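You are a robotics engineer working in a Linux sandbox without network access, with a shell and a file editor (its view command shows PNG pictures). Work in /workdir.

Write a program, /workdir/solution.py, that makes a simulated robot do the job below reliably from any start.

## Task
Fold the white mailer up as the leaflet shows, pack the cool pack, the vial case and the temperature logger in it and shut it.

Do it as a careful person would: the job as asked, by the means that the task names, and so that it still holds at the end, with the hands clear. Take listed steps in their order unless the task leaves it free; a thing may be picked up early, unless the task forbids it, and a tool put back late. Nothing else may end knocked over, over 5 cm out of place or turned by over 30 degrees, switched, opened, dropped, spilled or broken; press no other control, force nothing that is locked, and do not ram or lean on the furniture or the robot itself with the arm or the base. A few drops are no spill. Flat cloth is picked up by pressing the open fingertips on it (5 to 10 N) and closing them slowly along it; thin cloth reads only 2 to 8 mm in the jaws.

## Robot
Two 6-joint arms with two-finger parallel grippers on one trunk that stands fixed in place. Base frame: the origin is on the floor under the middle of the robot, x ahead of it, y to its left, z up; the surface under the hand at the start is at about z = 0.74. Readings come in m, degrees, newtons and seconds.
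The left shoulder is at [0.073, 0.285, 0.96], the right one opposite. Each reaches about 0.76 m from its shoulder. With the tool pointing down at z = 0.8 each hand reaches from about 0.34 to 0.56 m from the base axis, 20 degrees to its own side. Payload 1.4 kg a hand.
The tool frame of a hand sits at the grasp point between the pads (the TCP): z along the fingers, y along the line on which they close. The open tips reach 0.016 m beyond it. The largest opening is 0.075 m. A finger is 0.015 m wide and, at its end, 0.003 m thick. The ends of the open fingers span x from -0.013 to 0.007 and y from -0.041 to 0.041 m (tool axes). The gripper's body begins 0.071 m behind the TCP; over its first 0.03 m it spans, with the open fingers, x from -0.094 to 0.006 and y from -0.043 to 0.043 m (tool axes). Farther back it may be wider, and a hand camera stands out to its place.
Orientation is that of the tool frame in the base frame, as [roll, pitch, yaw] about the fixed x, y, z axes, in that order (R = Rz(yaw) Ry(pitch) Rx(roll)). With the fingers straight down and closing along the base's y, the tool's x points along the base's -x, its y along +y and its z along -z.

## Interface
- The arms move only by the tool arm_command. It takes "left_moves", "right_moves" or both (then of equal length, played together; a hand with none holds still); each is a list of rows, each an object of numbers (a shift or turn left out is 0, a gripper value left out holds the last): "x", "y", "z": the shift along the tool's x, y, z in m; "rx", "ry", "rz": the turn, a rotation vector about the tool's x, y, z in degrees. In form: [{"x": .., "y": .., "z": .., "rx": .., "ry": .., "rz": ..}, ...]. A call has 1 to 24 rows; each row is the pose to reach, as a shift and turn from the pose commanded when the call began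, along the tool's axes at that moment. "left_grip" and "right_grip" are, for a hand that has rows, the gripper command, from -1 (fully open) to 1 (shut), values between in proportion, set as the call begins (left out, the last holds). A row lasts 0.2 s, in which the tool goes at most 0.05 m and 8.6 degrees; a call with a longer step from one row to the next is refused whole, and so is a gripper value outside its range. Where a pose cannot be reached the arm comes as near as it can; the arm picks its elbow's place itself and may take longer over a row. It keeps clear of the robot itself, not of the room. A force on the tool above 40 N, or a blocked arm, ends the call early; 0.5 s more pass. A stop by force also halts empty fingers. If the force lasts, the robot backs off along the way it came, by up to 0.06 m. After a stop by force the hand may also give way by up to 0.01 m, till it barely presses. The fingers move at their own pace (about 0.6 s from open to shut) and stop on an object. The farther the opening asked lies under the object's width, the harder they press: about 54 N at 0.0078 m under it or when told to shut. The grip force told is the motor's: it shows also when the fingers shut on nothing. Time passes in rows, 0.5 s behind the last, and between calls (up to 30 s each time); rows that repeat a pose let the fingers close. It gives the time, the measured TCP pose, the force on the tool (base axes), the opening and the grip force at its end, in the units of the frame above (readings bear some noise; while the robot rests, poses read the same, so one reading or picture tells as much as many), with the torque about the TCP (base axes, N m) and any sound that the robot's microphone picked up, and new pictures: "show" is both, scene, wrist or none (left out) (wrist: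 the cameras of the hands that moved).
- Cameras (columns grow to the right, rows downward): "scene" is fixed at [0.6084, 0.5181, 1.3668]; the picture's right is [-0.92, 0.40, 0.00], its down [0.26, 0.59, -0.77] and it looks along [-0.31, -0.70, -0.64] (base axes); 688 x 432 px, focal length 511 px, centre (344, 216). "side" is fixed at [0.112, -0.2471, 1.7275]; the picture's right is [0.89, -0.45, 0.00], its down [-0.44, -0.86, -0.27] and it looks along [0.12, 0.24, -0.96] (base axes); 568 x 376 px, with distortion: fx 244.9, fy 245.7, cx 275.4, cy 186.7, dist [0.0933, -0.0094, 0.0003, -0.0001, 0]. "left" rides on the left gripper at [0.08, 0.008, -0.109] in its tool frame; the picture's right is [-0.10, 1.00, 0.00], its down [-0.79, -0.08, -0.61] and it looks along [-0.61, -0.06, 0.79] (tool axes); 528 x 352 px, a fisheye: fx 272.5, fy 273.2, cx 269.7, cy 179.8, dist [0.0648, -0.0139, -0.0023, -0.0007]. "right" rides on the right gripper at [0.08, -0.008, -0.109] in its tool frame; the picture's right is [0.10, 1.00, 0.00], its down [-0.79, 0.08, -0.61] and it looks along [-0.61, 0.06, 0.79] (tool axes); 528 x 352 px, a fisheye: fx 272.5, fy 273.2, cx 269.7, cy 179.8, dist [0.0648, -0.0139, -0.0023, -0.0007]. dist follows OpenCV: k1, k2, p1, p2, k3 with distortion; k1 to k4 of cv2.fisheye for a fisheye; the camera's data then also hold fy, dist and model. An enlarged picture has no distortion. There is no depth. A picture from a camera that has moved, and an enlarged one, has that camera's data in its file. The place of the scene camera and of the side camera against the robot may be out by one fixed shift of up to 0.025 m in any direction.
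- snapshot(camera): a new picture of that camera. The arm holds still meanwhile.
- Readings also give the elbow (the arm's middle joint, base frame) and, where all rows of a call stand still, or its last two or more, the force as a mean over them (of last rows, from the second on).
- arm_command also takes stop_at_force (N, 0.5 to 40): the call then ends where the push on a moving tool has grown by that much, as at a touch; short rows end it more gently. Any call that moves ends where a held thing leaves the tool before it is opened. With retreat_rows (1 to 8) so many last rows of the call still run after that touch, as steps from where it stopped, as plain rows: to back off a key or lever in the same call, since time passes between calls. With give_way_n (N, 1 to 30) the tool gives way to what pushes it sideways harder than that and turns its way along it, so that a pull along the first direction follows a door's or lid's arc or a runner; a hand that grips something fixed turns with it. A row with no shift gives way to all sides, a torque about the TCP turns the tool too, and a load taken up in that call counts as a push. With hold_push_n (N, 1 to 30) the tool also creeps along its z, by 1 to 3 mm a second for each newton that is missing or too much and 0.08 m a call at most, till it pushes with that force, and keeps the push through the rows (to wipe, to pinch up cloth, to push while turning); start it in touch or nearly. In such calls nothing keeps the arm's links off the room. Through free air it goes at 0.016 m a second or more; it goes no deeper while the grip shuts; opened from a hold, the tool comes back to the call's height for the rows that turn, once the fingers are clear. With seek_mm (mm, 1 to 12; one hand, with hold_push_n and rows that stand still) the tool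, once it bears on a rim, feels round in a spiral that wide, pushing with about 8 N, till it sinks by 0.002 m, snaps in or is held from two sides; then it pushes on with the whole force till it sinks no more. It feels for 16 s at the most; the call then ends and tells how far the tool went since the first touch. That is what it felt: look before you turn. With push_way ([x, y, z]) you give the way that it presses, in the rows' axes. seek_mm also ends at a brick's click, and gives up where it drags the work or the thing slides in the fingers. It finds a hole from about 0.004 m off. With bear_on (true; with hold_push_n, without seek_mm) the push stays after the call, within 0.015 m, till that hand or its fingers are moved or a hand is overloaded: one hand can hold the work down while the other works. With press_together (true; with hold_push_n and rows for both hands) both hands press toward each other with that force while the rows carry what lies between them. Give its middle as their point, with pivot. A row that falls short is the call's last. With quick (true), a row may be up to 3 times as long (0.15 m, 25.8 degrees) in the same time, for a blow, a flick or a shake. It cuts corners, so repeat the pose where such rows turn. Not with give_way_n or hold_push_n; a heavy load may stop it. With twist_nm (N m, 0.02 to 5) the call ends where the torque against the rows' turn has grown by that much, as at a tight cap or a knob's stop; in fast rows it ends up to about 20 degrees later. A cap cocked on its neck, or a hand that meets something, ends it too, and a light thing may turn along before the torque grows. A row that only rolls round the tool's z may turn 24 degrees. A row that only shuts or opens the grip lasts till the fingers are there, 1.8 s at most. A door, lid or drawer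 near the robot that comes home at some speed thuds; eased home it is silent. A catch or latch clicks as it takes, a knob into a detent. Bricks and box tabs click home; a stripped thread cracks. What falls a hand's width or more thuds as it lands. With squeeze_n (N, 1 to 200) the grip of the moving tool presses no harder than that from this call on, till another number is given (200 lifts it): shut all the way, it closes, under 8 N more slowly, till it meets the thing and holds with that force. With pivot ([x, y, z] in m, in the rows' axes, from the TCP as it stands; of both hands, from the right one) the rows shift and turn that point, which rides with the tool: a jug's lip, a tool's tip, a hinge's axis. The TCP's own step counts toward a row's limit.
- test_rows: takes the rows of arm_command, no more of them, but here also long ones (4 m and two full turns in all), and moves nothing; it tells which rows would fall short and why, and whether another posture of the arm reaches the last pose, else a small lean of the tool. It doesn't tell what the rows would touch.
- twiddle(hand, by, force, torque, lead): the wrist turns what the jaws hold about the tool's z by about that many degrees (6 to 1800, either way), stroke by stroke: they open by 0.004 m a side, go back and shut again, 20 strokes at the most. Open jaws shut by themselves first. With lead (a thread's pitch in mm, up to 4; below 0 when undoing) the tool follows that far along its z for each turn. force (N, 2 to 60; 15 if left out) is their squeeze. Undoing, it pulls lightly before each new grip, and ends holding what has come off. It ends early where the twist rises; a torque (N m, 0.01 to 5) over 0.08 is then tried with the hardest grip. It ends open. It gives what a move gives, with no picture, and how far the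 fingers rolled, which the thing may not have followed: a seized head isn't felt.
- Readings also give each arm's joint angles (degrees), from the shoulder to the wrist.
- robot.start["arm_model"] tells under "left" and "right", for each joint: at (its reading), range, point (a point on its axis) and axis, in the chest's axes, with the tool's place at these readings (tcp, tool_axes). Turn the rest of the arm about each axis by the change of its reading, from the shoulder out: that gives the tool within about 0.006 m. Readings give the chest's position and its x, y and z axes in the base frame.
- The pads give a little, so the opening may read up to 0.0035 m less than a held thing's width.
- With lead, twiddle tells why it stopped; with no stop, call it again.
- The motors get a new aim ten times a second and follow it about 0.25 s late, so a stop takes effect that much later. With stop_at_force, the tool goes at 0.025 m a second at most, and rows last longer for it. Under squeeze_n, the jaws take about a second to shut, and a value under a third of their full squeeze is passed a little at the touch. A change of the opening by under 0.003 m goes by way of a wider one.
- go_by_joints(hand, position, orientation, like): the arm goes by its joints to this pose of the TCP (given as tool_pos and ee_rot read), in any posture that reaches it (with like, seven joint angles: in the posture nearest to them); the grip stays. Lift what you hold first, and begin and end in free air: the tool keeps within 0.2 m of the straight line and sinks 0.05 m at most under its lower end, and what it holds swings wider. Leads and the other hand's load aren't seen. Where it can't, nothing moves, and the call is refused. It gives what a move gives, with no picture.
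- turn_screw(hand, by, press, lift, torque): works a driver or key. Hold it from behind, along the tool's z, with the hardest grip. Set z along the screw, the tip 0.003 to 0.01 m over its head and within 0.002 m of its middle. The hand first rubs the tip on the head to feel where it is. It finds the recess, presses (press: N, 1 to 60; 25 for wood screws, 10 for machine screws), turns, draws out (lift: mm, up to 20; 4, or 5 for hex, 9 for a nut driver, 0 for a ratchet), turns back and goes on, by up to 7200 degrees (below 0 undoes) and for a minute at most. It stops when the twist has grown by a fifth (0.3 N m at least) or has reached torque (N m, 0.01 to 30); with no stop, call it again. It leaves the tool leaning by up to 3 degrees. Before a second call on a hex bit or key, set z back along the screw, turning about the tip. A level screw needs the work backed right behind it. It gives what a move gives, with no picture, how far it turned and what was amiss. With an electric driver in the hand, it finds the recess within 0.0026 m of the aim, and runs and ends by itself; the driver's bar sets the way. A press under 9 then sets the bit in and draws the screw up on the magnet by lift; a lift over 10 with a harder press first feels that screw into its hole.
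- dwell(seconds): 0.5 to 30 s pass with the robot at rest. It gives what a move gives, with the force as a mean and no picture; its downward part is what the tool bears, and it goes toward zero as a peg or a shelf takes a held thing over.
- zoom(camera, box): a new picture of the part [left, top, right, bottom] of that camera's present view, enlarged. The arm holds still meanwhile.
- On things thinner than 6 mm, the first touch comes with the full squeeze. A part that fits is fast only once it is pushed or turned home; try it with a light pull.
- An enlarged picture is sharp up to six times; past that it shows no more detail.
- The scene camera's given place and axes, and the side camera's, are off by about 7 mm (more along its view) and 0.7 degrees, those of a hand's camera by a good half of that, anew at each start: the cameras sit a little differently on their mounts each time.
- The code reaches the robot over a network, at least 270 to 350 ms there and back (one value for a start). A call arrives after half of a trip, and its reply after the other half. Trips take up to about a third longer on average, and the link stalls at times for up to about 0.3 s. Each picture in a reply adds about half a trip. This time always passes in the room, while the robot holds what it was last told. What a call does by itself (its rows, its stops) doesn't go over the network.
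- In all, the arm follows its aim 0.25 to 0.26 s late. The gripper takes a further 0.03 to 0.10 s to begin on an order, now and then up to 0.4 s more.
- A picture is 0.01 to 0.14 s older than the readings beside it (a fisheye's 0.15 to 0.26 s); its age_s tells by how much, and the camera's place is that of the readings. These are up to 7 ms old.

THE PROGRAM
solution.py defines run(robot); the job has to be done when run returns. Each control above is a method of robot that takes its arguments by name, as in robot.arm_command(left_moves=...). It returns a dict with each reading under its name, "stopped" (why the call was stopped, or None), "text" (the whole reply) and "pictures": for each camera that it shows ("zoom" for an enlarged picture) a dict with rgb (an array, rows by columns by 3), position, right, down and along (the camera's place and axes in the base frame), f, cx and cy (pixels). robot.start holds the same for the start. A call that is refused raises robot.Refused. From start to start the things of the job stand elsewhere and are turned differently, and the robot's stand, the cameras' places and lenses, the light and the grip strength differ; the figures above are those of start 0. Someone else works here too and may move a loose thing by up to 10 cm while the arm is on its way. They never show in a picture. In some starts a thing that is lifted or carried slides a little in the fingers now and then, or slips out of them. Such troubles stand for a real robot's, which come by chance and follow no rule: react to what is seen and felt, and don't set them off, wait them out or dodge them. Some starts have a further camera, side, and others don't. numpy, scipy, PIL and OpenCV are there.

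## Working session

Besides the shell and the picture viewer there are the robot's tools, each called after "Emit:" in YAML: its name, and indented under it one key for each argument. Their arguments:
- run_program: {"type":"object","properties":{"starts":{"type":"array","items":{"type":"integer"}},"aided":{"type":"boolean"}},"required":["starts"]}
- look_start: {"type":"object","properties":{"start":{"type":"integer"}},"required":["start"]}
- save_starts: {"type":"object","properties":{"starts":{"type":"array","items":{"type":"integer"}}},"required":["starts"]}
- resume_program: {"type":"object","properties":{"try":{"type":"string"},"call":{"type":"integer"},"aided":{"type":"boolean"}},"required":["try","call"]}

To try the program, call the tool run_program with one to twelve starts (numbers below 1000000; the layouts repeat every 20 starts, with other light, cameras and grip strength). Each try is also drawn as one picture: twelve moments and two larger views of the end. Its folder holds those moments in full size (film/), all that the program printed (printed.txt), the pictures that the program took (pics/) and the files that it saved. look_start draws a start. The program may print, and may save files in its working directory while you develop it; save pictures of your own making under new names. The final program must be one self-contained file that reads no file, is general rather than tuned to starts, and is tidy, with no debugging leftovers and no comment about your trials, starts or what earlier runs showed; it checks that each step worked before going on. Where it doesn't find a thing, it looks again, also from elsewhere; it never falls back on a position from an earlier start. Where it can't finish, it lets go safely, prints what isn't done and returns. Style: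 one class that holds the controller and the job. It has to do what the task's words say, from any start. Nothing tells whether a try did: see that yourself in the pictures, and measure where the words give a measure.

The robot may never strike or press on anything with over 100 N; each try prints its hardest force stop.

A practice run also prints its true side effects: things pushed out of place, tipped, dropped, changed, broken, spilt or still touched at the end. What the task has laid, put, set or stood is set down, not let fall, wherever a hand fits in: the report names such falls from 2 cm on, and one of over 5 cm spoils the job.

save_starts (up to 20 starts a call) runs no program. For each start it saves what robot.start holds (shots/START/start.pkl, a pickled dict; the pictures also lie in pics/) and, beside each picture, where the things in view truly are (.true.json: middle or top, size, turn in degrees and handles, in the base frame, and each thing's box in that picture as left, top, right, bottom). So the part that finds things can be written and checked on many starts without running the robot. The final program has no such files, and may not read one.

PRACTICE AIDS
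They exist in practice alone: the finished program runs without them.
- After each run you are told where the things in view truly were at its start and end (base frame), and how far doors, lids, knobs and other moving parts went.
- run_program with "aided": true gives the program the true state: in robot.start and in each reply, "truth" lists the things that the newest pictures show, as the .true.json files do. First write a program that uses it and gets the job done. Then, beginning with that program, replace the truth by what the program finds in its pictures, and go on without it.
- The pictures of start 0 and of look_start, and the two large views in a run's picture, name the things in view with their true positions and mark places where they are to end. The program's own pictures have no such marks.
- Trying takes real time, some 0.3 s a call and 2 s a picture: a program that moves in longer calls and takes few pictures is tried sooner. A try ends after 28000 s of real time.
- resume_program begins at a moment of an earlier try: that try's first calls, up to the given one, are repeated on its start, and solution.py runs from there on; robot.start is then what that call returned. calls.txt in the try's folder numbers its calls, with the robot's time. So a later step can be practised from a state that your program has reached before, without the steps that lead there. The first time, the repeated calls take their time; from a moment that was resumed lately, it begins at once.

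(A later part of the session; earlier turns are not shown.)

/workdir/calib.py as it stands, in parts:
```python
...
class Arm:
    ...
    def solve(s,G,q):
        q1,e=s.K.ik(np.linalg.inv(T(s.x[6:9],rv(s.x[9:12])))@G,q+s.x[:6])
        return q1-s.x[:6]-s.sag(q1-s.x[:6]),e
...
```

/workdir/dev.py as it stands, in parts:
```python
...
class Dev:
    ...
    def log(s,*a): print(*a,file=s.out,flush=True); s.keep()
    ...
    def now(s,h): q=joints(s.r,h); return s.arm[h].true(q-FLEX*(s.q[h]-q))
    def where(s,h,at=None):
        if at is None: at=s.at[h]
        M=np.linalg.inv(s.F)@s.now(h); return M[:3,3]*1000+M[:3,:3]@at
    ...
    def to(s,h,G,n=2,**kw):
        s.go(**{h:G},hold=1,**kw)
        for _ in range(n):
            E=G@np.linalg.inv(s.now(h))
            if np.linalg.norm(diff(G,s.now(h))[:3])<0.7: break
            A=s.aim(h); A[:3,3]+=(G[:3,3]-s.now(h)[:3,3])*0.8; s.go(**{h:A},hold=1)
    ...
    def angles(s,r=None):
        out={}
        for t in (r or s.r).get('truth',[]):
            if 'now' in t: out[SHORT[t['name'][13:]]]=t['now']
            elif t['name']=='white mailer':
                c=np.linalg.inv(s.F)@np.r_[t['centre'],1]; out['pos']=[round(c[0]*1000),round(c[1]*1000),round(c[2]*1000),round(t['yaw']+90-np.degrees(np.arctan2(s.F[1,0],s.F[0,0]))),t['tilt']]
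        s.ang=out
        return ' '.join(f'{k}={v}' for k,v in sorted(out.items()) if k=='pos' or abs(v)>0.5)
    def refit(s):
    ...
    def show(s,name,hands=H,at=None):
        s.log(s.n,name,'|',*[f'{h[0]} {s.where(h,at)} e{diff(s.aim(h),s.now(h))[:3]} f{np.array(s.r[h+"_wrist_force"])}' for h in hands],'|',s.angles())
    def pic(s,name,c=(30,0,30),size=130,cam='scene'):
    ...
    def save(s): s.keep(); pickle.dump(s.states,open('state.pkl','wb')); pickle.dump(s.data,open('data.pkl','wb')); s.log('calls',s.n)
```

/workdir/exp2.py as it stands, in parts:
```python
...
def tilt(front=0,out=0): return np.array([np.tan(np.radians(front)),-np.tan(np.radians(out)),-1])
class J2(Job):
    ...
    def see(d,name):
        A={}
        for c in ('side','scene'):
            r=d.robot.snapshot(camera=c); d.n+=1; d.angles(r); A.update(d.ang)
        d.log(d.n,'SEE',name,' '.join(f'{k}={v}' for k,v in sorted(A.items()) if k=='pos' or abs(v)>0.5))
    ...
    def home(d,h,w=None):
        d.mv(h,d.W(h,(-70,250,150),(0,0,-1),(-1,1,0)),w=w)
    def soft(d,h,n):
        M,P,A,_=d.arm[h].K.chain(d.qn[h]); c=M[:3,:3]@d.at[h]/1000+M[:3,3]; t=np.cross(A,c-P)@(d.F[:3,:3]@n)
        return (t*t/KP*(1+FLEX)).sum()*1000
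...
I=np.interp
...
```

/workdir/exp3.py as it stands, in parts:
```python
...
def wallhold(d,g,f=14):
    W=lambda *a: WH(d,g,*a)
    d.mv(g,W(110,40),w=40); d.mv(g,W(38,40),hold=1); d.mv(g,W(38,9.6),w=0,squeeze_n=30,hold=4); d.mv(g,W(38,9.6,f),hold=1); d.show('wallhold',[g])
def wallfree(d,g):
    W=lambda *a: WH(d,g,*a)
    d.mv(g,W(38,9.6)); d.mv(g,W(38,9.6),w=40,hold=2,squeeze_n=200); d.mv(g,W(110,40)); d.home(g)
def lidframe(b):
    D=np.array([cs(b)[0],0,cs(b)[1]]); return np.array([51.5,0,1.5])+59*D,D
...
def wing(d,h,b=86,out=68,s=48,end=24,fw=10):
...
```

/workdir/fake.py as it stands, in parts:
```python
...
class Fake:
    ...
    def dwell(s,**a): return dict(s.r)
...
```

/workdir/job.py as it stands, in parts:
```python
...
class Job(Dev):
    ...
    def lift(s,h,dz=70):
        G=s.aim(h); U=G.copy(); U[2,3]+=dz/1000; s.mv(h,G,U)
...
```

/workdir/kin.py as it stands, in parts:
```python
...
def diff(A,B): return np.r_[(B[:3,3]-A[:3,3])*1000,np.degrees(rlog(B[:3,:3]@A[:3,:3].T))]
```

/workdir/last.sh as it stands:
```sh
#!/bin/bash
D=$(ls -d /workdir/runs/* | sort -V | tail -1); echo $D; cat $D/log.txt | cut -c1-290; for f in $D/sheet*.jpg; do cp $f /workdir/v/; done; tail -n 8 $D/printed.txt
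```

View /workdir/v/sheet0.jpg

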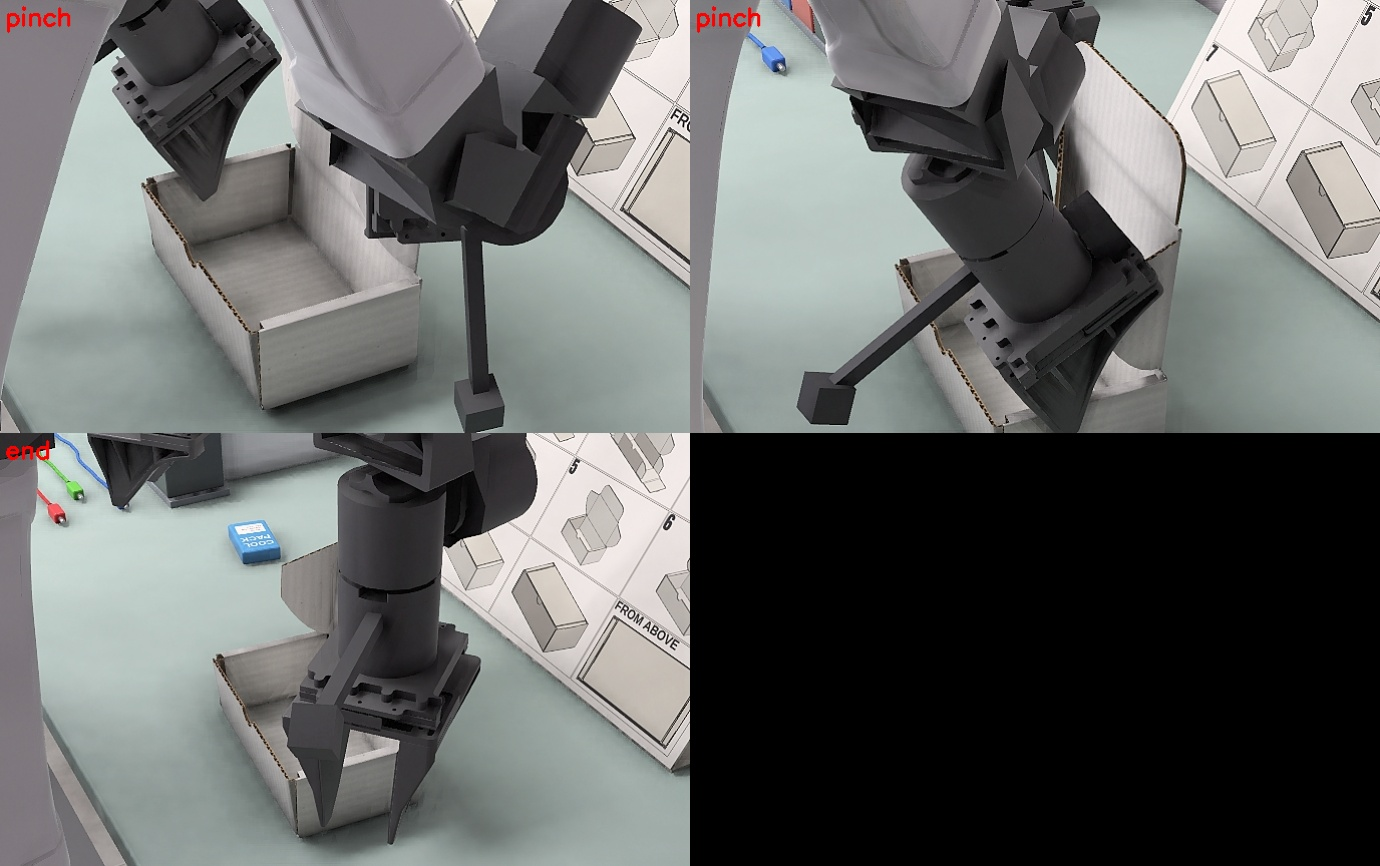

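```bash
cd /workdir
cat >> exp3.py <<'EOF'
def tuck(d,h,b=86,be=45,top=86,back=20):
    def W(a,v=45,r=22,bk=0):
        L,_=lidframe(b); D=np.array([cs(b-bk)[0],0,cs(b-bk)[1]]); K=L+99.6*D
        Dt=np.array([cs(b+a)[0],0,cs(b+a)[1]]); return d.W(h,K+r*Dt+v*V,-V*cs(be)[0]-Dt*cs(be)[1],V)
    sh=lambda n: (d.show(n,[h]),d.log('   width',round(d.r[h+'_gripper_width']*1000,1)))
    O=lambda a,k,**kw: W(a,45+k*cs(be)[0],22+k*cs(be)[1],**kw)
    d.mv(h,d.W(h,(0,220,220),(0.3,-1,-1),(0,1,0)),O(0,60),w=60); d.mv(h,W(0),hold=1); sh('straddle')
    d.mv(h,W(0),w=0,hold=4,squeeze_n=40); sh('clamp')
    d.mv(h,*[W(a) for a in (15,30,45)],hold=1); sh('45')
    d.mv(h,*[W(a,bk=back*(a-45)/(top-45)) for a in (60,75,top)],hold=1); sh('top')
    d.pic('tuck',(30,SG[h]*50,130),130)
    d.mv(h,*[W(a,bk=back*(a-45)/(top-45)) for a in (75,60,52)]); d.mv(h,W(52,bk=3),w=40,hold=2,squeeze_n=200); d.mv(h,O(52,70,bk=3)); sh('out'); d.home(h)
EOF
cat > solution.py <<'EOF'
import sys; sys.path.insert(0,'/workdir')
from exp3 import *
def run(robot):
    d=J2(robot,state=('043_start9',245))
    d.model=dict(F=85,B=85,Rfe=90,Rbe=90,Lfe=90,Lbe=90,Lo=90,Lt=90,Li=90,Ro=90,Rt=90,Ri=90); d.watch=()
    wallhold(d,'right'); wing(d,'left',end=15); wallfree(d,'right'); d.refit(); d.save()
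    wallhold(d,'left'); wing(d,'right',end=15); d.refit(); d.save()
    d.model.update(Lw=95,Rw=95); d.watch=('Rw','Lw')
    tuck(d,'right'); wallfree(d,'left'); d.refit()
    d.see('lid'); d.pic('end',(30,0,100),170)
    d.save()
EOF
python3 fake.py
```

```text
284 top | r [ 72.4 - >> LIMIT right [ 33.9  35.7 150.4 -91.3  82.9 -86.1] 1.2953228013852592e-
NEAR 284 r ('Rw', -1, (-7, 18, -38))
NEAR 286 r ('Rw', 2, (5, 14, -29))
NEAR 290 l ('Lw', 2, (-51, -16, -32))
calls 296
```

```bash
cd /workdir; sed -i 's/def tuck(d,h,b=86,be=45,top=86,back=20)/def tuck(d,h,b=86,be=45,top=80,back=22)/; s/def W(a,v=45,r=22,bk=0)/def W(a,v=36,r=24,bk=0)/; s/O=lambda a,k,\*\*kw: W(a,45+k\*cs(be)\[0\],22+k/O=lambda a,k,**kw: W(a,36+k*cs(be)[0],24+k/' exp3.py; python3 fake.py
```

```text
NEAR 284 r ('Rw', -1, (5, 19, -41))
NEAR 290 l ('Lw', 2, (-51, -16, -32))
calls 296
```

Emit:
resume_program:
  try: "runs/043_start9"
  call: 245
  aided: true

```text
start 9: the program ran to its end; ended at 603 s after 51 calls; force stops 0; side effects: none; picture: runs/045_start9/film.png
truly, at the start (base frame, m): white mailer middle [0.355, 0.002, 0.741], turned -94.0 degrees; cool pack middle [0.512, 0.362, 0.748], turned 169.0 degrees; white mailer inside top [0.359, 0.002, 0.743], turned -94.0 degrees; vial case middle [0.294, -0.297, 0.749], turned 171.0 degrees; temperature logger middle [0.497, -0.34, 0.748], turned 153.0 degrees; white mailer left front ear middle [0.284, 0.12, 0.741], turned to -0.0 degrees (shut 90.0, open 0.0); white mailer left outer wall middle [0.364, 0.125, 0.741], turned to -0.0 degrees (shut 90.0, open 0.0); white mailer left wall top middle [0.367, 0.157, 0.741], turned to -0.0 degrees (shut 90.0, open 0.0); white mailer left inner wall middle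 [0.369, 0.189, 0.741], turned to -0.0 degrees (shut 90.0, open 0.0); white mailer front wall middle [0.275, 0.008, 0.741], turned to 0.0 degrees (shut 90.0, open 0.0); white mailer right wall top middle [0.344, -0.153, 0.741], turned to -0.0 degrees (shut 90.0, open 0.0); white mailer right inner wall middle [0.342, -0.185, 0.741], turned to -0.0 degrees (shut 90.0, open 0.0); white mailer right outer wall middle [0.346, -0.121, 0.741], turned to -0.0 degrees (shut 90.0, open 0.0); white mailer right front ear middle [0.268, -0.104, 0.741], turned to -0.0 degrees (shut 90.0, open 0.0); white mailer left back ear middle [0.443, 0.108, 0.741], turned to 0.0 degrees (shut 90.0, open 0.0); white mailer right back ear middle [0.427, -0.116, 0.741], turned to 0.0 degrees (shut 90.0, open 0.0)
truly, at the end (base frame, m): white mailer middle [0.378, -0.007, 0.741], turned -99.0 degrees; cool pack middle [0.512, 0.362, 0.748], turned 169.0 degrees; white mailer inside top [0.382, -0.007, 0.743], turned -99.0 degrees; vial case middle [0.294, -0.297, 0.749], turned 171.0 degrees; temperature logger middle [0.497, -0.34, 0.748], turned 153.0 degrees; white mailer right lid wing middle [0.417, -0.115, 0.851], turned to 24.7 degrees (shut 90.0, open 0.0); white mailer left wall top middle [0.392, 0.083, 0.801], turned to 88.9 degrees (shut 90.0, open 0.0); white mailer right wall top middle [0.364, -0.096, 0.801], turned to 82.7 degrees (shut 90.0, open 0.0); white mailer left lid wing middle [0.453, 0.086, 0.85], turned to 10.8 degrees (shut 90.0, open 0.0); white mailer left front ear middle [0.361, 0.087, 0.772], turned to 89.4 degrees (shut 90.0, open 0.0); white mailer right front ear middle [0.333, -0.091, 0.772], turned to 89.4 degrees (shut 90.0, open 0.0); white mailer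 left outer wall middle [0.393, 0.086, 0.771], turned to 89.5 degrees (shut 90.0, open 0.0); white mailer right outer wall middle [0.364, -0.099, 0.771], turned to 89.5 degrees (shut 90.0, open 0.0); white mailer left inner wall middle [0.391, 0.079, 0.772], turned to 90.4 degrees (shut 90.0, open 0.0); white mailer right back ear middle [0.396, -0.101, 0.772], turned to 89.4 degrees (shut 90.0, open 0.0); white mailer tuck flap middle [0.429, -0.014, 0.918], turned to 48.8 degrees (shut 90.0, open 0.0)
truly, parts that move: white mailer left front ear turns from 90 (shut) to 0 (open) degrees: -0 at the start, -0 to 90 on the way, 89.4 at the end; white mailer left outer wall turns from 90 (shut) to 0 (open) degrees: -0 at the start, -0 to 90.4 on the way, 89.5 at the end; white mailer left wall top turns from 90 (shut) to 0 (open) degrees: -0 at the start, -0 to 90.7 on the way, 88.9 at the end; white mailer left inner wall turns from 90 (shut) to 0 (open) degrees: -0 at the start, -0 to 93.8 on the way, 90.4 at the end; white mailer front wall turns from 90 (shut) to 0 (open) degrees: 0 at the start, 0 to 84.4 on the way, 84.4 at the end; white mailer right wall top turns from 90 (shut) to 0 (open) degrees: -0 at the start, -0 to 84.7 on the way, 82.7 at the end; white mailer right inner wall turns from 90 (shut) to 0 (open) degrees: -0 at the start, -0 to 96.5 on the way, 96.5 at the end; white mailer right outer wall turns from 90 (shut) to 0 (open) degrees: -0 at the start, -0 to 90.4 on the way, 89.5 at the end
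```

```bash
cd /workdir; ./last.sh | sed -E 's/ (L|R)(fe|be|o|t|i)=[-0-9.]+//g' | cut -c1-200
```

```text
/workdir/runs/045_start9
249 wallhold | r [ -9.9 -82.7  41.6] e[0.4 2.5 0.6] f[-0.3  0.1 13.8] | B=83.7 F=84.4 Rw=12.8 pos=[0, 2, 1, -1, 0]
251 behind | l [ 83.8 118.8 104.7] e[-0.   0.6 -2. ] f[2.3 1.3 1. ] | B=83.7 F=84.4 Lw=-6.3 Rw=12.8 pos=[0, 2, 1, -1, 0]
   width 50.2
252 a35 | l [ 38.4 115.2 107. ] e[-0.3  0.7 -2.7] f[ 3.1  2.1 -0.6] | B=90.9 F=84.4 Lw=18.5 Rw=12.8 pos=[-1, 2, 3, 0, 1]
   width 49.7
253 a85 | l [ 33.3  98.3 109.8] e[12.5  9.6  0.4] f[3.  4.8 0.4] | B=91.3 F=84.4 Lw=38.6 Rw=11.4 pos=[-1, 2, 4, 0, 1]
   width 49.7
254 a120 | l [ 48.4  79.1 114.8] e[23.4 12.2  7.1] f[4.3 3.6 2.3] | F=84.4 Lw=29.5 Rw=9.5 lid=4.8 pos=[0, 0, 4, -1, 1]
   width 49.6
255 pinch | l [ 56.9  55.6 113. ] e[13.4  9.9  4.3] f[1.5 2.7 0.3] | F=84.4 Lw=33.0 Rw=7.8 lid=5.1 pos=[-1, 0, 3, -1, 1]
   width 14.2
256 PIC pinch F=84.4 Lw=32.9 Rw=7.8 lid=5.1 pos=[-1, 0, 3, -1, 1]
258 out | l [ 12.7 181.5 109.8] e[-1.3 -0.8 -1.4] f[-1.8 -0.6  0.9] | B=91.3 F=84.4 Lw=17.3 Rw=9.3 lid=1.5 pos=[-12, 0, 1, 4, 0]
   width 54.6
calls 264
268 wallhold | l [-9.7 84.9 42.8] e[ 0.2 -0.5  1.8] f[-1.3 -0.2 15.9] | B=91.3 F=84.4 Lw=17.3 lid=1.3 pos=[0, -2, 2, 0, 0]
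270 behind | r [  83.3 -117.9  105.5] e[-0.6  0.4 -1.1] f[ 3.4 -1.1 -1.5] | B=91.3 F=84.4 Lw=17.3 Rw=9.3 lid=1.3 pos=[0, -2, 2, 0, 0]
   width 50.4
271 a35 | r [  35.3 -112.   107.9] e[-3.1  2.9 -2.4] f[ 1.8 -2.3 -0.1] | B=91.3 F=84.4 Lw=17.3 Rw=27.2 pos=[0, -2, 3, 0, 1]
   width 49.8
272 a85 | r [ 34.1 -92.2 110.9] e[11.6 -6.   1. ] f[ 3.1 -3.7  0.7] | F=84.4 Lw=16.4 Rw=51.4 lid=4.8 pos=[0, -1, 4, 0, 2]
   width 49.7
273 a120 | r [ 50.4 -75.5 115.5] e[ 22.6 -13.4   7.2] f[ 0.5 -5.4  1.1] | F=84.4 Lw=14.7 Rw=30.9 lid=5.1 pos=[2, 0, 4, 1, 2]
   width 49.7
274 pinch | r [ 58.4 -52.5 113.4] e[13.  -9.3  4.4] f[-0.4 -4.1  1.2] | F=84.4 Lw=11.8 Rw=34.3 lid=5.5 pos=[1, 0, 4, 0, 1]
   width 14.8
275 PIC pinch F=84.4 Lw=11.9 Rw=34.3 lid=5.5 pos=[1, 0, 4, 0, 1]
277 out | r [  11.6 -182.2  110. ] e[-2.4  0.4 -1.2] f[-1.5  1.3 -1.3] | B=91.3 F=84.4 Lw=10.7 Rw=24.8 lid=1.5 pos=[-9, -1, 1, -5, 0]
   width 54.7
calls 279
281 straddle | r [ 64.3 -34.3 187.7] e[0.3 1.6 3.9] f[ 0.9 -1.2  0. ] | B=91.3 F=84.4 Lw=10.7 Rw=24.7 lid=1.5 pos=[1, 0, 1, 0, 0]
   width 59.7
282 clamp | r [ 62.2 -34.3 184.2] e[-1.7  1.9  0.5] f[ 0.4 -0.6  1.3] | B=90.4 F=84.4 Lw=10.7 Rw=24.7 lid=-5.1 pos=[2, 0, 1, 1, 0]
   width 2.4
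283 45 | r [ 42.7 -35.  177.7] e[-3.6  1.4 -0.1] f[-0.6 -0.7  2.6] | B=88.1 F=84.4 Lw=10.8 Rw=24.7 pos=[2, 0, 2, 1, 0] tuck=41.9
   width 2.4
NEAR 284 r ('Rw', -1, (5, 19, -41))
284 top | r [ 72.6 -33.1 159.7] e[-2.7  3.   4. ] f[-3.  -3.9  2.1] | B=83.6 F=84.4 Lw=10.8 Rw=24.7 lid=-14.4 pos=[3, 0, 2, 1, 1] tuck=97.1
   width 2.4
285 PIC tuck B=83.5 F=84.4 Lw=10.8 Rw=24.7 lid=-14.4 pos=[3, 0, 2, 1, 1] tuck=97.1
288 out | r [ 14.5 -83.  210.5] e[1.8 2.2 2.1] f[ 2.4  1.7 -1.1] | B=83.6 F=84.4 Lw=10.8 Rw=24.7 lid=0.9 pos=[4, 1, 1, 1, 0] tuck=51.2
   width 39.9
NEAR 290 l ('Lw', 0, (-51, -16, -32))
295 SEE lid Lw=10.8 Rw=24.7 pos=[0, 0, 1, 0, 0]
296 PIC end Lw=10.8 Rw=24.7 pos=[0, 0, 1, 0, 0] tuck=48.8
calls 296
```

View /workdir/v/sheet0.jpg

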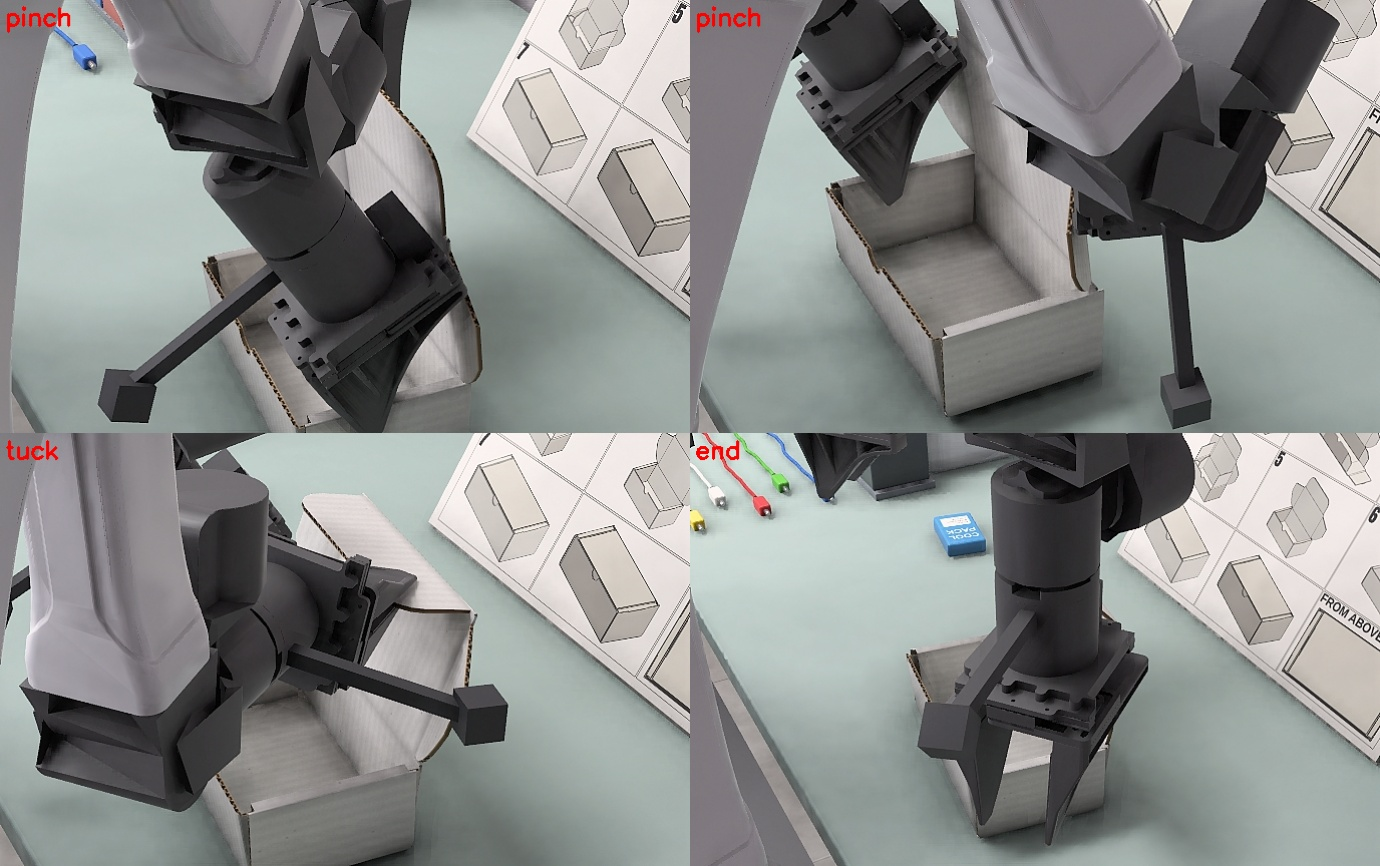

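```bash
cd /workdir
cat >> exp3.py <<'EOF'
def wing(d,h,out=68,s=48,end=15,fw=10,r=39):
    m=np.array([1,SG[h],1]); L,D=lidframe(89); N=np.array([-D[2],0,D[0]]); z=-V*cs(out)[1]-D*cs(out)[0]-N*cs(fw)[1]; o=L+s*D+82.3*V
    def W(n,v,wd,f=(0,0)): return d.W(h,o+n*N+v*V,z,-D,f[0]*N+f[1]*V,finger=N,w=wd)
    sh=lambda n: (d.show(n,[h]),d.log('   width',round(d.r[h+'_gripper_width']*1000,1)))
    lean=lambda a: I(a,[70,115],[6,0])
    d.mv(h,d.W(h,(20,200,170),(0.2,-1,-0.8),(0,1,-1)),W(-30,100,50),w=50); d.mv(h,W(-30,r,50)); sh('behind')
    a,f=0,2.8
    for it in range(12):
        b=min(a+22,120); c,n=cs(b); k=I(b,[0,90],[4.5,1.5])
        d.mv(h,W(lean(b)+r*n-k*c,r*c+k*n,50,(f*c,-f*n)),step=0.012,hold=1)
        p=d.where(h)*m-o; pn,pv=p@N-lean(b),p@V; rr=np.hypot(pn,pv); a=np.degrees(np.arctan2(pn,pv)+k/rr)
        d.angles(); d.log(d.n,f'to {b:.0f} F {f:.1f} -> a {a:.1f} r {rr:.1f}',np.array(d.r[h+'_wrist_force']),*[f'{k}={d.ang.get(k)}' for k in (h[0].upper()+'w','B','lid','pos')])
        if a>112: break
        f=float(np.clip(f+0.8*np.radians(b-a)*rr/max(d.soft(h,(N*cs(a)[0]-V*cs(a)[1])*m),1.2),1,5))
    d.mv(h,W(30,-28,42,(0,-2)),W(10,-38,end),w=end,step=0.008,hold=3); sh('pinch')
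    d.mv(h,W(10,-38,end),w=60,hold=2); d.mv(h,W(50,-5,60),W(50,100,60)); sh('out')
    d.mv(h,d.W(h,(20,200,170),(0.2,-1,-0.8),(0,1,-1))); d.home(h)
EOF
sed -i 's/d.pic(.tuck.,(30,SG\[h\]\*50,130),130)/pass/' exp3.py; python3 fake.py
```

```text
NEAR 284 r ('Rw', -1, (5, 19, -41))
NEAR 289 l ('Lw', 2, (-51, -16, -32))
calls 295
```

Emit:
resume_program:
  try: "runs/043_start9"
  call: 245
  aided: true

```text
start 9: the program ran to its end; ended at 608 s after 52 calls; force stops 0; side effects: none; picture: runs/046_start9/film.png
truly, at the start (base frame, m): white mailer middle [0.355, 0.002, 0.741], turned -94.0 degrees; cool pack middle [0.512, 0.362, 0.748], turned 169.0 degrees; white mailer inside top [0.359, 0.002, 0.743], turned -94.0 degrees; vial case middle [0.294, -0.297, 0.749], turned 171.0 degrees; temperature logger middle [0.497, -0.34, 0.748], turned 153.0 degrees; white mailer left front ear middle [0.284, 0.12, 0.741], turned to -0.0 degrees (shut 90.0, open 0.0); white mailer left outer wall middle [0.364, 0.125, 0.741], turned to -0.0 degrees (shut 90.0, open 0.0); white mailer left wall top middle [0.367, 0.157, 0.741], turned to -0.0 degrees (shut 90.0, open 0.0); white mailer left inner wall middle [0.369, 0.189, 0.741], turned to -0.0 degrees (shut 90.0, open 0.0); white mailer front wall middle [0.275, 0.008, 0.741], turned to 0.0 degrees (shut 90.0, open 0.0); white mailer right wall top middle [0.344, -0.153, 0.741], turned to -0.0 degrees (shut 90.0, open 0.0); white mailer right inner wall middle [0.342, -0.185, 0.741], turned to -0.0 degrees (shut 90.0, open 0.0); white mailer right outer wall middle [0.346, -0.121, 0.741], turned to -0.0 degrees (shut 90.0, open 0.0); white mailer right front ear middle [0.268, -0.104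, 0.741], turned to -0.0 degrees (shut 90.0, open 0.0); white mailer left back ear middle [0.443, 0.108, 0.741], turned to 0.0 degrees (shut 90.0, open 0.0); white mailer right back ear middle [0.427, -0.116, 0.741], turned to 0.0 degrees (shut 90.0, open 0.0)
truly, at the end (base frame, m): white mailer middle [0.391, -0.004, 0.741], turned -96.0 degrees; cool pack middle [0.512, 0.362, 0.748], turned 169.0 degrees; white mailer inside top [0.395, -0.005, 0.743], turned -96.0 degrees; vial case middle [0.294, -0.297, 0.749], turned 171.0 degrees; temperature logger middle [0.497, -0.34, 0.748], turned 153.0 degrees; white mailer left wall top middle [0.4, 0.086, 0.801], turned to 86.6 degrees (shut 90.0, open 0.0); white mailer right wall top middle [0.382, -0.094, 0.801], turned to 82.1 degrees (shut 90.0, open 0.0); white mailer left lid wing middle [0.443, 0.074, 0.853], turned to 86.7 degrees (shut 90.0, open 0.0); white mailer right lid wing middle [0.427, -0.09, 0.853], turned to 90.3 degrees (shut 90.0, open 0.0); white mailer left front ear middle [0.368, 0.089, 0.772], turned to 89.4 degrees (shut 90.0, open 0.0); white mailer right front ear middle [0.35, -0.091, 0.772], turned to 89.4 degrees (shut 90.0, open 0.0); white mailer left outer wall middle [0.4, 0.089, 0.771], turned to 89.5 degrees (shut 90.0, open 0.0); white mailer right outer wall middle [0.382, -0.097, 0.771], turned to 89.5 degrees (shut 90.0, open 0.0); white mailer left inner wall middle [0.4, 0.082, 0.772], turned to 92.7 degrees (shut 90.0, open 0.0); white mailer tuck flap middle [0.445, -0.01, 0.918], turned to 50.8 degrees (shut 90.0, open 0.0); white mailer front wall middle [0.337, 0.001, 0.771], turned to 84.4 degrees (shut 90.0, open 0.0)
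truly, parts that move: white mailer left front ear turns from 90 (shut) to 0 (open) degrees: -0 at the start, -0 to 90 on the way, 89.4 at the end; white mailer left outer wall turns from 90 (shut) to 0 (open) degrees: -0 at the start, -0 to 90.4 on the way, 89.5 at the end; white mailer left wall top turns from 90 (shut) to 0 (open) degrees: -0 at the start, -0 to 87.8 on the way, 86.6 at the end; white mailer left inner wall turns from 90 (shut) to 0 (open) degrees: -0 at the start, -0 to 93.6 on the way, 92.7 at the end; white mailer front wall turns from 90 (shut) to 0 (open) degrees: 0 at the start, 0 to 84.4 on the way, 84.4 at the end; white mailer right wall top turns from 90 (shut) to 0 (open) degrees: -0 at the start, -0 to 83.6 on the way, 82.1 at the end; white mailer right inner wall turns from 90 (shut) to 0 (open) degrees: -0 at the start, -0 to -0 on the way, -0 at the end; white mailer right outer wall turns from 90 (shut) to 0 (open) degrees: -0 at the start, -0 to 90.4 on the way, 89.5 at the end
```

```bash
cd /workdir; ./last.sh | sed -E 's/ (L|R)(fe|be|o|t|i)=[-0-9.]+//g' | cut -c1-200
```

```text
/workdir/runs/046_start9
249 wallhold | r [-11.  -82.7  41.3] e[-0.7  2.6  0.3] f[ 0.6  0.8 13.3] | B=83.7 F=84.4 Rw=12.8 pos=[0, 1, 1, -1, 0]
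251 behind | l [ 82.9 122.5 105.9] e[-0.3  1.3 -2.4] f[1.7 0.8 0.2] | B=83.7 F=84.4 Lw=-6.3 Rw=12.8 pos=[0, 1, 1, -1, 0]
   width 50.2
252 to 22 F 2.8 -> a 29.1 r 38.8 [ 3.3  1.8 -0.3] Lw=23.4 B=91.3 lid=None pos=[-1, 2, 2, 0, 1]
253 to 51 F 2.2 -> a 48.3 r 39.9 [ 2.4  2.9 -0.9] Lw=44.8 B=91.3 lid=None pos=[-1, 2, 3, 0, 1]
254 to 70 F 2.5 -> a 70.0 r 40.1 [ 2.5  2.5 -0.8] Lw=69.5 B=None lid=None pos=[-2, 2, 3, 0, 1]
255 to 92 F 2.5 -> a 92.3 r 39.2 [ 4.3  2.1 -1.5] Lw=95.5 B=None lid=0.8 pos=[-2, 2, 3, 0, 1]
256 to 114 F 2.4 -> a 114.0 r 37.9 [-0.7  2.3  0.2] Lw=121.1 B=None lid=-2.1 pos=[-2, 2, 3, 0, 1]
257 pinch | l [ 43.7  49.  108.6] e[0.7 4.7 0. ] f[-0.6  1.8  0.2] | F=84.4 Lw=169.0 Rw=11.8 lid=-1.1 pos=[-1, 1, 3, 0, 1]
   width 15.2
259 out | l [  1.  183.7 109.4] e[-2.   1.5 -0. ] f[-2.6 -1.3  1.2] | B=88.7 F=84.4 Lw=89.9 Rw=11.8 lid=-1.4 pos=[-1, 1, 1, 0, 0]
   width 59.5
calls 265
269 wallhold | l [-8.8 85.1 40.8] e[ 1.1 -0.3 -0.2] f[ 0.6 -0.5 13.1] | B=88.7 F=84.4 Lw=86.5 lid=-1.3 pos=[0, -1, 1, 0, 0]
271 behind | r [  85.4 -121.6  107.4] e[ 1.9 -0.6 -0.6] f[ 0.9 -1.1  1. ] | B=88.7 F=84.4 Lw=86.5 Rw=11.8 lid=-1.3 pos=[0, -1, 2, 0, 0]
   width 49.8
272 to 22 F 2.8 -> a 30.6 r 39.5 [ 2.3 -1.2  0. ] Rw=32.0 B=88.7 lid=None pos=[-1, -1, 2, -1, 0]
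273 to 53 F 2.1 -> a 52.9 r 37.7 [ 1.9 -2.  -0.8] Rw=54.3 B=88.7 lid=None pos=[-1, -1, 3, -1, 1]
274 to 75 F 2.1 -> a 75.6 r 38.0 [ 1.7 -1.8 -1. ] Rw=76.3 B=None lid=None pos=[-2, -1, 3, -1, 1]
275 to 98 F 1.9 -> a 97.3 r 38.6 [-1.6 -3.2 -0.1] Rw=98.6 B=None lid=0.7 pos=[-2, -1, 3, -1, 1]
276 to 119 F 2.0 -> a 120.3 r 39.2 [-1.  -1.5  1.2] Rw=123.5 B=None lid=-1.2 pos=[-1, -1, 3, -1, 1]
277 pinch | r [ 44.5 -48.7 109.2] e[ 0.4 -4.5  0.5] f[-1.8 -1.7  0.1] | F=84.4 Lw=87.7 Rw=168.6 pos=[-1, 0, 3, -1, 1]
   width 14.6
279 out | r [   2.3 -180.   107.7] e[-0.8  2.4 -1.4] f[-1.7  1.5  0. ] | B=87.0 F=84.4 Lw=87.0 Rw=90.3 lid=-0.6 pos=[0, 0, 2, -1, 0]
   width 59.5
calls 281
283 straddle | r [ 65.1 -35.6 187.5] e[0.9 0.3 3.7] f[ 0.1 -0.1  0.7] | B=87.0 F=84.4 Lw=86.9 Rw=90.3 lid=-0.6 pos=[0, 0, 2, -1, 0]
   width 59.5
284 clamp | r [ 64.6 -35.5 184.3] e[0.3 0.4 0.6] f[0.6 0.2 1. ] | B=86.7 F=84.4 Lw=86.9 Rw=90.3 lid=-2.4 pos=[0, 0, 1, -1, 0] tuck=1.9
   width 2.2
285 45 | r [ 44.4 -36.1 177.4] e[-2.3  0.2 -0.3] f[ 0.1 -1.3  2.1] | B=85.2 F=84.4 Lw=86.8 Rw=90.3 lid=1.1 pos=[0, 0, 1, -1, 0] tuck=43.3
   width 2.2
NEAR 286 r ('Rw', -1, (5, 19, -41))
286 top | r [ 74.3 -34.2 158. ] e[-1.4  1.8  2.3] f[-1.9 -2.5  3.5] | B=82.8 F=84.4 Lw=86.7 Rw=90.3 lid=-15.8 pos=[1, 1, 2, 0, 0] tuck=99.1
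   width 2.2
289 out | r [ 14.5 -83.3 209. ] e[1.5 2.  0.6] f[ 1.9  2.6 -0.6] | B=83.0 F=84.4 Lw=86.7 Rw=90.3 lid=-0.7 pos=[1, 1, 2, 0, 0] tuck=50.8
   width 40.1
NEAR 291 l ('Lw', 2, (-51, -15, -32))
296 SEE lid Lw=86.7 Rw=90.3 pos=[0, 0, 1, 0, 0] tuck=50.8
297 PIC end F=84.4 Lw=86.7 Rw=90.3 pos=[0, 0, 1, 0, 0] tuck=50.8
calls 297
```

```bash
cd /workdir
cat >> exp3.py <<'EOF'
def chain2(th,ta,b=34,B=89):
    Hh=np.array([51.5,1.5])+59*np.array(cs(B)); K=Hh+99.6*np.array(cs(th)); P=K+b*np.array(cs(th+ta))+1.5*np.array(cs(th+ta-90))
    A=np.array([[-(P-K)[1],(P-K)[0]],[-(P-Hh)[1],(P-Hh)[0]]])
    return P,np.linalg.solve(A,[np.clip(3.3*(ta-51),0,160),np.clip(12*(th-88),0,170)]),Hh
def CW(d,h,P,t,wd,f=(0,0),rear=False,out=18,v=8):
    z=np.array([cs(t)[1]*cs(out)[0],-cs(out)[1],-cs(t)[0]*cs(out)[0]]); k=6*cs(out)[1]
    return d.W(h,(P[0]-k*cs(t)[1],v,P[1]+k*cs(t)[0]),z,(0,1,0),(f[0],0,f[1]),finger=(1 if rear else -1,0,0),w=wd)
def tophold(d,g,f=15):
    z=tilt(0,50); W=lambda w,ff=0: d.W(g,(-8,85.5,w),z,(0,1,0),(0,0,-ff))
    d.mv(g,d.W(g,(-8,130,110),z,(0,1,0)),w=50); d.to(g,W(73)[0]); d.mv(g,W(68),W(68,f),hold=1); d.show('tophold',[g])
def shut(d,h):
    def sh(n):
        d.angles(); d.log(d.n,n,d.where(h),np.array(d.r[h+'_wrist_force']),'w',round(d.r[h+'_gripper_width']*1000,1),*[f'{k}={d.ang.get(k)}' for k in ('F','B','lid','tuck','Lw','Rw','pos')])
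    P,_,_=chain2(83,51,B=83); d.mv(h,CW(d,h,(-20,225),0,55,v=100),CW(d,h,P+[8,25],0,55),w=55); sh('above')
    c=np.zeros(2)
    for th,ta,t,wd,B in ((86,58,0,55,85),(95,70,0,55,89),(108,80,3,55,90),(120,90,5,52,90),(128,101,9,48,90),(136,110,14,45,90),(148,110,25,45,90),(160,110,36,45,90)):
        P,F,Hh=chain2(th,ta,B=B); G=CW(d,h,P,t,wd,F+c); d.mv(h,G,w=wd,step=0.012,hold=1)
        e=diff(d.now(h),G[0])[:3]@d.F[:3,:3]; c=np.clip(c+0.7*e[[0,2]]*[0.25,0.5],-3,3); sh(f'{th} {ta} P{P} F{F} e{e}')
        if th in (120,148): d.pic(str(th),(0,0,80),130)
    R=lambda th,c=62: Hh+c*np.array(cs(th))+1.5*np.array(cs(th-90))
    d.mv(h,CW(d,h,R(162),36,45,(1,-3.5),True),step=0.012,hold=1); sh('rear')
    d.mv(h,CW(d,h,R(164),15,70,(0,-3.5),True),w=70,step=0.012,hold=1); sh('level')
    d.mv(h,CW(d,h,R(180),10,70,(0,-6),True),step=0.008,hold=1); sh('down')
    d.mv(h,CW(d,h,R(180),10,70,(0,-12),True),step=0.008,hold=1); sh('hard'); d.pic('hard',(0,0,60),130)
    d.lift(h,60); sh('off'); d.home(h)
EOF
cat > solution.py <<'EOF'
import sys; sys.path.insert(0,'/workdir')
from exp3 import *
def run(robot):
    d=J2(robot,state=('046_start9',297))
    shut(d,'right'); d.mv('left',d.W('left',(-100,330,150),(0,0,-1),(-1,1,0)))
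    d.see('lid'); d.pic('end',(0,0,50),120); robot.dwell(seconds=20); d.n+=1; d.see('later')
    d.save()
EOF
python3 fake.py
```

```text
298 above [ 43.8 -18 >> LIMIT right [ 31.6  59.1  28.4  92.6  72.7 -52.3] 0.06949058881872906
calls 322
```

Emit:
resume_program:
  try: "runs/046_start9"
  call: 297
  aided: true

```text
start 9: the program ran to its end; ended at 663 s after 25 calls; force stops 0; side effects: none; picture: runs/047_start9/film.png
truly, at the start (base frame, m): white mailer middle [0.355, 0.002, 0.741], turned -94.0 degrees; cool pack middle [0.512, 0.362, 0.748], turned 169.0 degrees; white mailer inside top [0.359, 0.002, 0.743], turned -94.0 degrees; vial case middle [0.294, -0.297, 0.749], turned 171.0 degrees; temperature logger middle [0.497, -0.34, 0.748], turned 153.0 degrees; white mailer left front ear middle [0.284, 0.12, 0.741], turned to -0.0 degrees (shut 90.0, open 0.0); white mailer left outer wall middle [0.364, 0.125, 0.741], turned to -0.0 degrees (shut 90.0, open 0.0); white mailer left wall top middle [0.367, 0.157, 0.741], turned to -0.0 degrees (shut 90.0, open 0.0); white mailer left inner wall middle [0.369, 0.189, 0.741], turned to -0.0 degrees (shut 90.0, open 0.0); white mailer front wall middle [0.275, 0.008, 0.741], turned to 0.0 degrees (shut 90.0, open 0.0); white mailer right wall top middle [0.344, -0.153, 0.741], turned to -0.0 degrees (shut 90.0, open 0.0); white mailer right inner wall middle [0.342, -0.185, 0.741], turned to -0.0 degrees (shut 90.0, open 0.0); white mailer right outer wall middle [0.346, -0.121, 0.741], turned to -0.0 degrees (shut 90.0, open 0.0); white mailer right front ear middle [0.268, -0.104, 0.741], turned to -0.0 degrees (shut 90.0, open 0.0); white mailer left back ear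 middle [0.443, 0.108, 0.741], turned to 0.0 degrees (shut 90.0, open 0.0); white mailer right back ear middle [0.427, -0.116, 0.741], turned to 0.0 degrees (shut 90.0, open 0.0)
truly, at the end (base frame, m): white mailer middle [0.409, 0.005, 0.741], turned -96.0 degrees; cool pack middle [0.512, 0.362, 0.748], turned 169.0 degrees; vial case middle [0.294, -0.297, 0.749], turned 171.0 degrees; temperature logger middle [0.497, -0.34, 0.748], turned 153.0 degrees; white mailer right lid wing middle [0.398, -0.077, 0.814], turned to 90.2 degrees (shut 90.0, open 0.0); white mailer right wall top middle [0.399, -0.085, 0.801], turned to 81.3 degrees (shut 90.0, open 0.0); white mailer right outer wall middle [0.399, -0.088, 0.771], turned to 89.6 degrees (shut 90.0, open 0.0); red plug middle [0.34, 0.54, 0.747], turned -90.0 degrees; white mailer tuck flap middle [0.355, 0.011, 0.86], turned to 40.6 degrees (shut 90.0, open 0.0); yellow plug middle [0.262, 0.54, 0.747], turned -90.0 degrees; blue plug middle [0.418, 0.54, 0.747], turned -90.0 degrees; white mailer left wall top middle [0.419, 0.094, 0.801], turned to 85.8 degrees (shut 90.0, open 0.0); white mailer left lid wing middle [0.415, 0.087, 0.814], turned to 88.8 degrees (shut 90.0, open 0.0); white mailer lid middle [0.42, 0.003, 0.831], turned to 51.2 degrees (shut 90.0, open 0.0); white mailer left outer wall middle [0.419, 0.098, 0.771], turned to 89.5 degrees (shut 90.0, open 0.0); white mailer front wall middle [0.355, 0.01, 0.771], turned to 84.3 degrees (shut 90.0, open 0.0)
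truly, parts that move: white mailer left front ear turns from 90 (shut) to 0 (open) degrees: -0 at the start, -0 to 90 on the way, 89.4 at the end; white mailer left outer wall turns from 90 (shut) to 0 (open) degrees: -0 at the start, -0 to 90.4 on the way, 89.5 at the end; white mailer left wall top turns from 90 (shut) to 0 (open) degrees: -0 at the start, -0 to 87.8 on the way, 85.8 at the end; white mailer left inner wall turns from 90 (shut) to 0 (open) degrees: -0 at the start, -0 to 93.6 on the way, 93.5 at the end; white mailer front wall turns from 90 (shut) to 0 (open) degrees: 0 at the start, 0 to 84.4 on the way, 84.3 at the end; white mailer right wall top turns from 90 (shut) to 0 (open) degrees: -0 at the start, -0 to 83.6 on the way, 81.3 at the end; white mailer right inner wall turns from 90 (shut) to 0 (open) degrees: -0 at the start, -0 to 97.9 on the way, 97.9 at the end; white mailer right outer wall turns from 90 (shut) to 0 (open) degrees: -0 at the start, -0 to 90.4 on the way, 89.6 at the end
```

```bash
cd /workdir; ./last.sh | sed -E 's/ (L|R)(fe|be|o|t|i)=[-0-9.]+//g' | cut -c1-220
```

```text
/workdir/runs/047_start9
LIMIT right [ 31.6  59.1  28.4  92.6  72.7 -52.3] 0.06949058881872906
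298 above [ 43.5 -18.7 176.2] [-4.  -2.5 -0.1] w 54.9 F=84.4 B=83.1 lid=0.3 tuck=71.5 Lw=86.7 Rw=90.3 pos=[0, 0, 1, 0, 0]
299 86 58 P[ 37.  180.8] F[ 0.2 -1. ] e[-2.6  3.7  1.8] [ 39.6 -11.8 180.8] [2.9 0.5 1.7] w 54.9 F=84.4 B=83.1 lid=2.1 tuck=63.4 Lw=86.7 Rw=90.3 pos=[-2, 5, 1, 1, 0]
300 95 70 P[ 11.4 170. ] F[-0.  -1.9] e[-1.5  1.8 -0.4] [ 12.9  -9.9 172.1] [1.9 0.2 2.8] w 54.9 F=84.4 B=86.6 lid=8.6 tuck=69.6 Lw=86.7 Rw=90.3 pos=[-5, 7, 1, 1, 0]
301 108 80 P[-13.2 152. ] F[ 0.1 -2.8] e[ 2.2  2.3 -0.5] [-15.6 -10.3 154.7] [3.9 1.4 4.8] w 54.9 F=84.4 B=91.3 lid=16.6 tuck=82.2 Lw=86.7 Rw=90.3 pos=[-5, 7, 1, 1, 0]
302 120 90 P[-28.5 131.1] F[ 1.5 -3.5] e[-0.1  3.2 -0.6] [-28.6 -11.3 133.5] [0.8 1.9 5.5] w 52.4 F=84.4 B=91.3 lid=28.1 tuck=97.5 Lw=86.7 Rw=90.3 pos=[-5, 7, 1, 1, 0]
303 PIC 120 B=91.3 F=84.4 Lw=86.7 Rw=90.3 lid=28.1 pos=[-5, 7, 1, 1, 0] tuck=97.6
304 128 101 P[-33.3 114.3] F[ 2.9 -3.8] e[-8.5  0.9  1.5] [-24.4  -8.9 113.9] [-0.6  0.7  2.1] w 48.1 F=84.4 B=91.3 lid=41.6 tuck=88.8 Lw=87.8 Rw=90.2 pos=[21, 10, 1, 4, 0]
305 136 110 P[-35.3  99.2] F[ 3.5 -3.5] e[-7.8  3.1 -2.5] [-27.3 -11.  102.9] [0.5 2.  2.1] w 45.5 F=84.4 B=91.3 lid=47.8 tuck=85.7 Lw=87.9 Rw=90.2 pos=[24, 10, 1, 4, 0]
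306 148 110 P[-41.5  80.3] F[ 4.2 -2.7] e[-4.8  1.5  0.3] [-37.   -9.5  81.4] [2.1 0.3 0.7] w 45.6 F=84.4 B=91.3 lid=60.6 tuck=82.5 Lw=88.3 Rw=90.2 pos=[24, 10, 2, 4, 0]
307 PIC 148 B=91.3 F=84.4 Lw=88.3 Rw=90.2 lid=60.6 pos=[24, 10, 2, 4, 0] tuck=82.4
308 160 110 P[-43.6  60.6] F[ 4.6 -1.8] e[-4.9  1.7 -3.1] [-39.5  -9.7  65. ] [-0.3 -0.4  2.4] w 45.4 F=84.4 B=91.3 lid=69.2 tuck=76.5 Lw=88.5 Rw=90.2 pos=[27, 12, 1, 3, 0]
309 rear [-9.1 -9.5 80.8] [1.8 3.2 1. ] w 45.4 F=84.4 B=91.3 lid=77.7 tuck=62.9 Lw=88.7 Rw=90.2 pos=[27, 12, 1, 3, 0]
310 level [ -9.8 -11.8  77.2] [-0.7 -1.3  2.1] w 70.6 F=84.4 B=91.3 lid=80.8 tuck=54.1 Lw=88.7 Rw=90.2 pos=[27, 11, 6, 3, 5]
311 down [ -4.5 -11.6  69.7] [-1.  -1.3  7.6] w 70.6 F=84.4 B=91.3 lid=84.6 tuck=35.8 Lw=88.8 Rw=90.2 pos=[27, 11, 1, 3, 0]
312 hard [ -4.6 -11.8  67.7] [ 0.6  0.6 10.5] w 70.7 F=84.2 B=91.3 lid=86.0 tuck=23.6 Lw=88.8 Rw=90.2 pos=[27, 11, 1, 3, 0]
313 PIC hard B=91.3 F=84.2 Lw=88.8 Rw=90.2 lid=86.0 pos=[27, 11, 1, 3, 0] tuck=23.4
314 off [ -8.1  -9.5 121.3] [-0.4 -0.4 -0.8] w 70.4 F=84.3 B=91.3 lid=51.3 tuck=40.6 Lw=88.8 Rw=90.2 pos=[17, 11, 1, 0, 0]
318 SEE lid Lw=88.8 Rw=90.2 pos=[17, 11, 1, 0, 0] tuck=40.6
319 PIC end Lw=88.8 Rw=90.2 lid=51.2 pos=[17, 11, 1, 0, 0] tuck=40.6
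322 SEE later Lw=88.8 Rw=90.2 lid=51.2 pos=[17, 11, 1, 0, 0] tuck=40.6
calls 322
```

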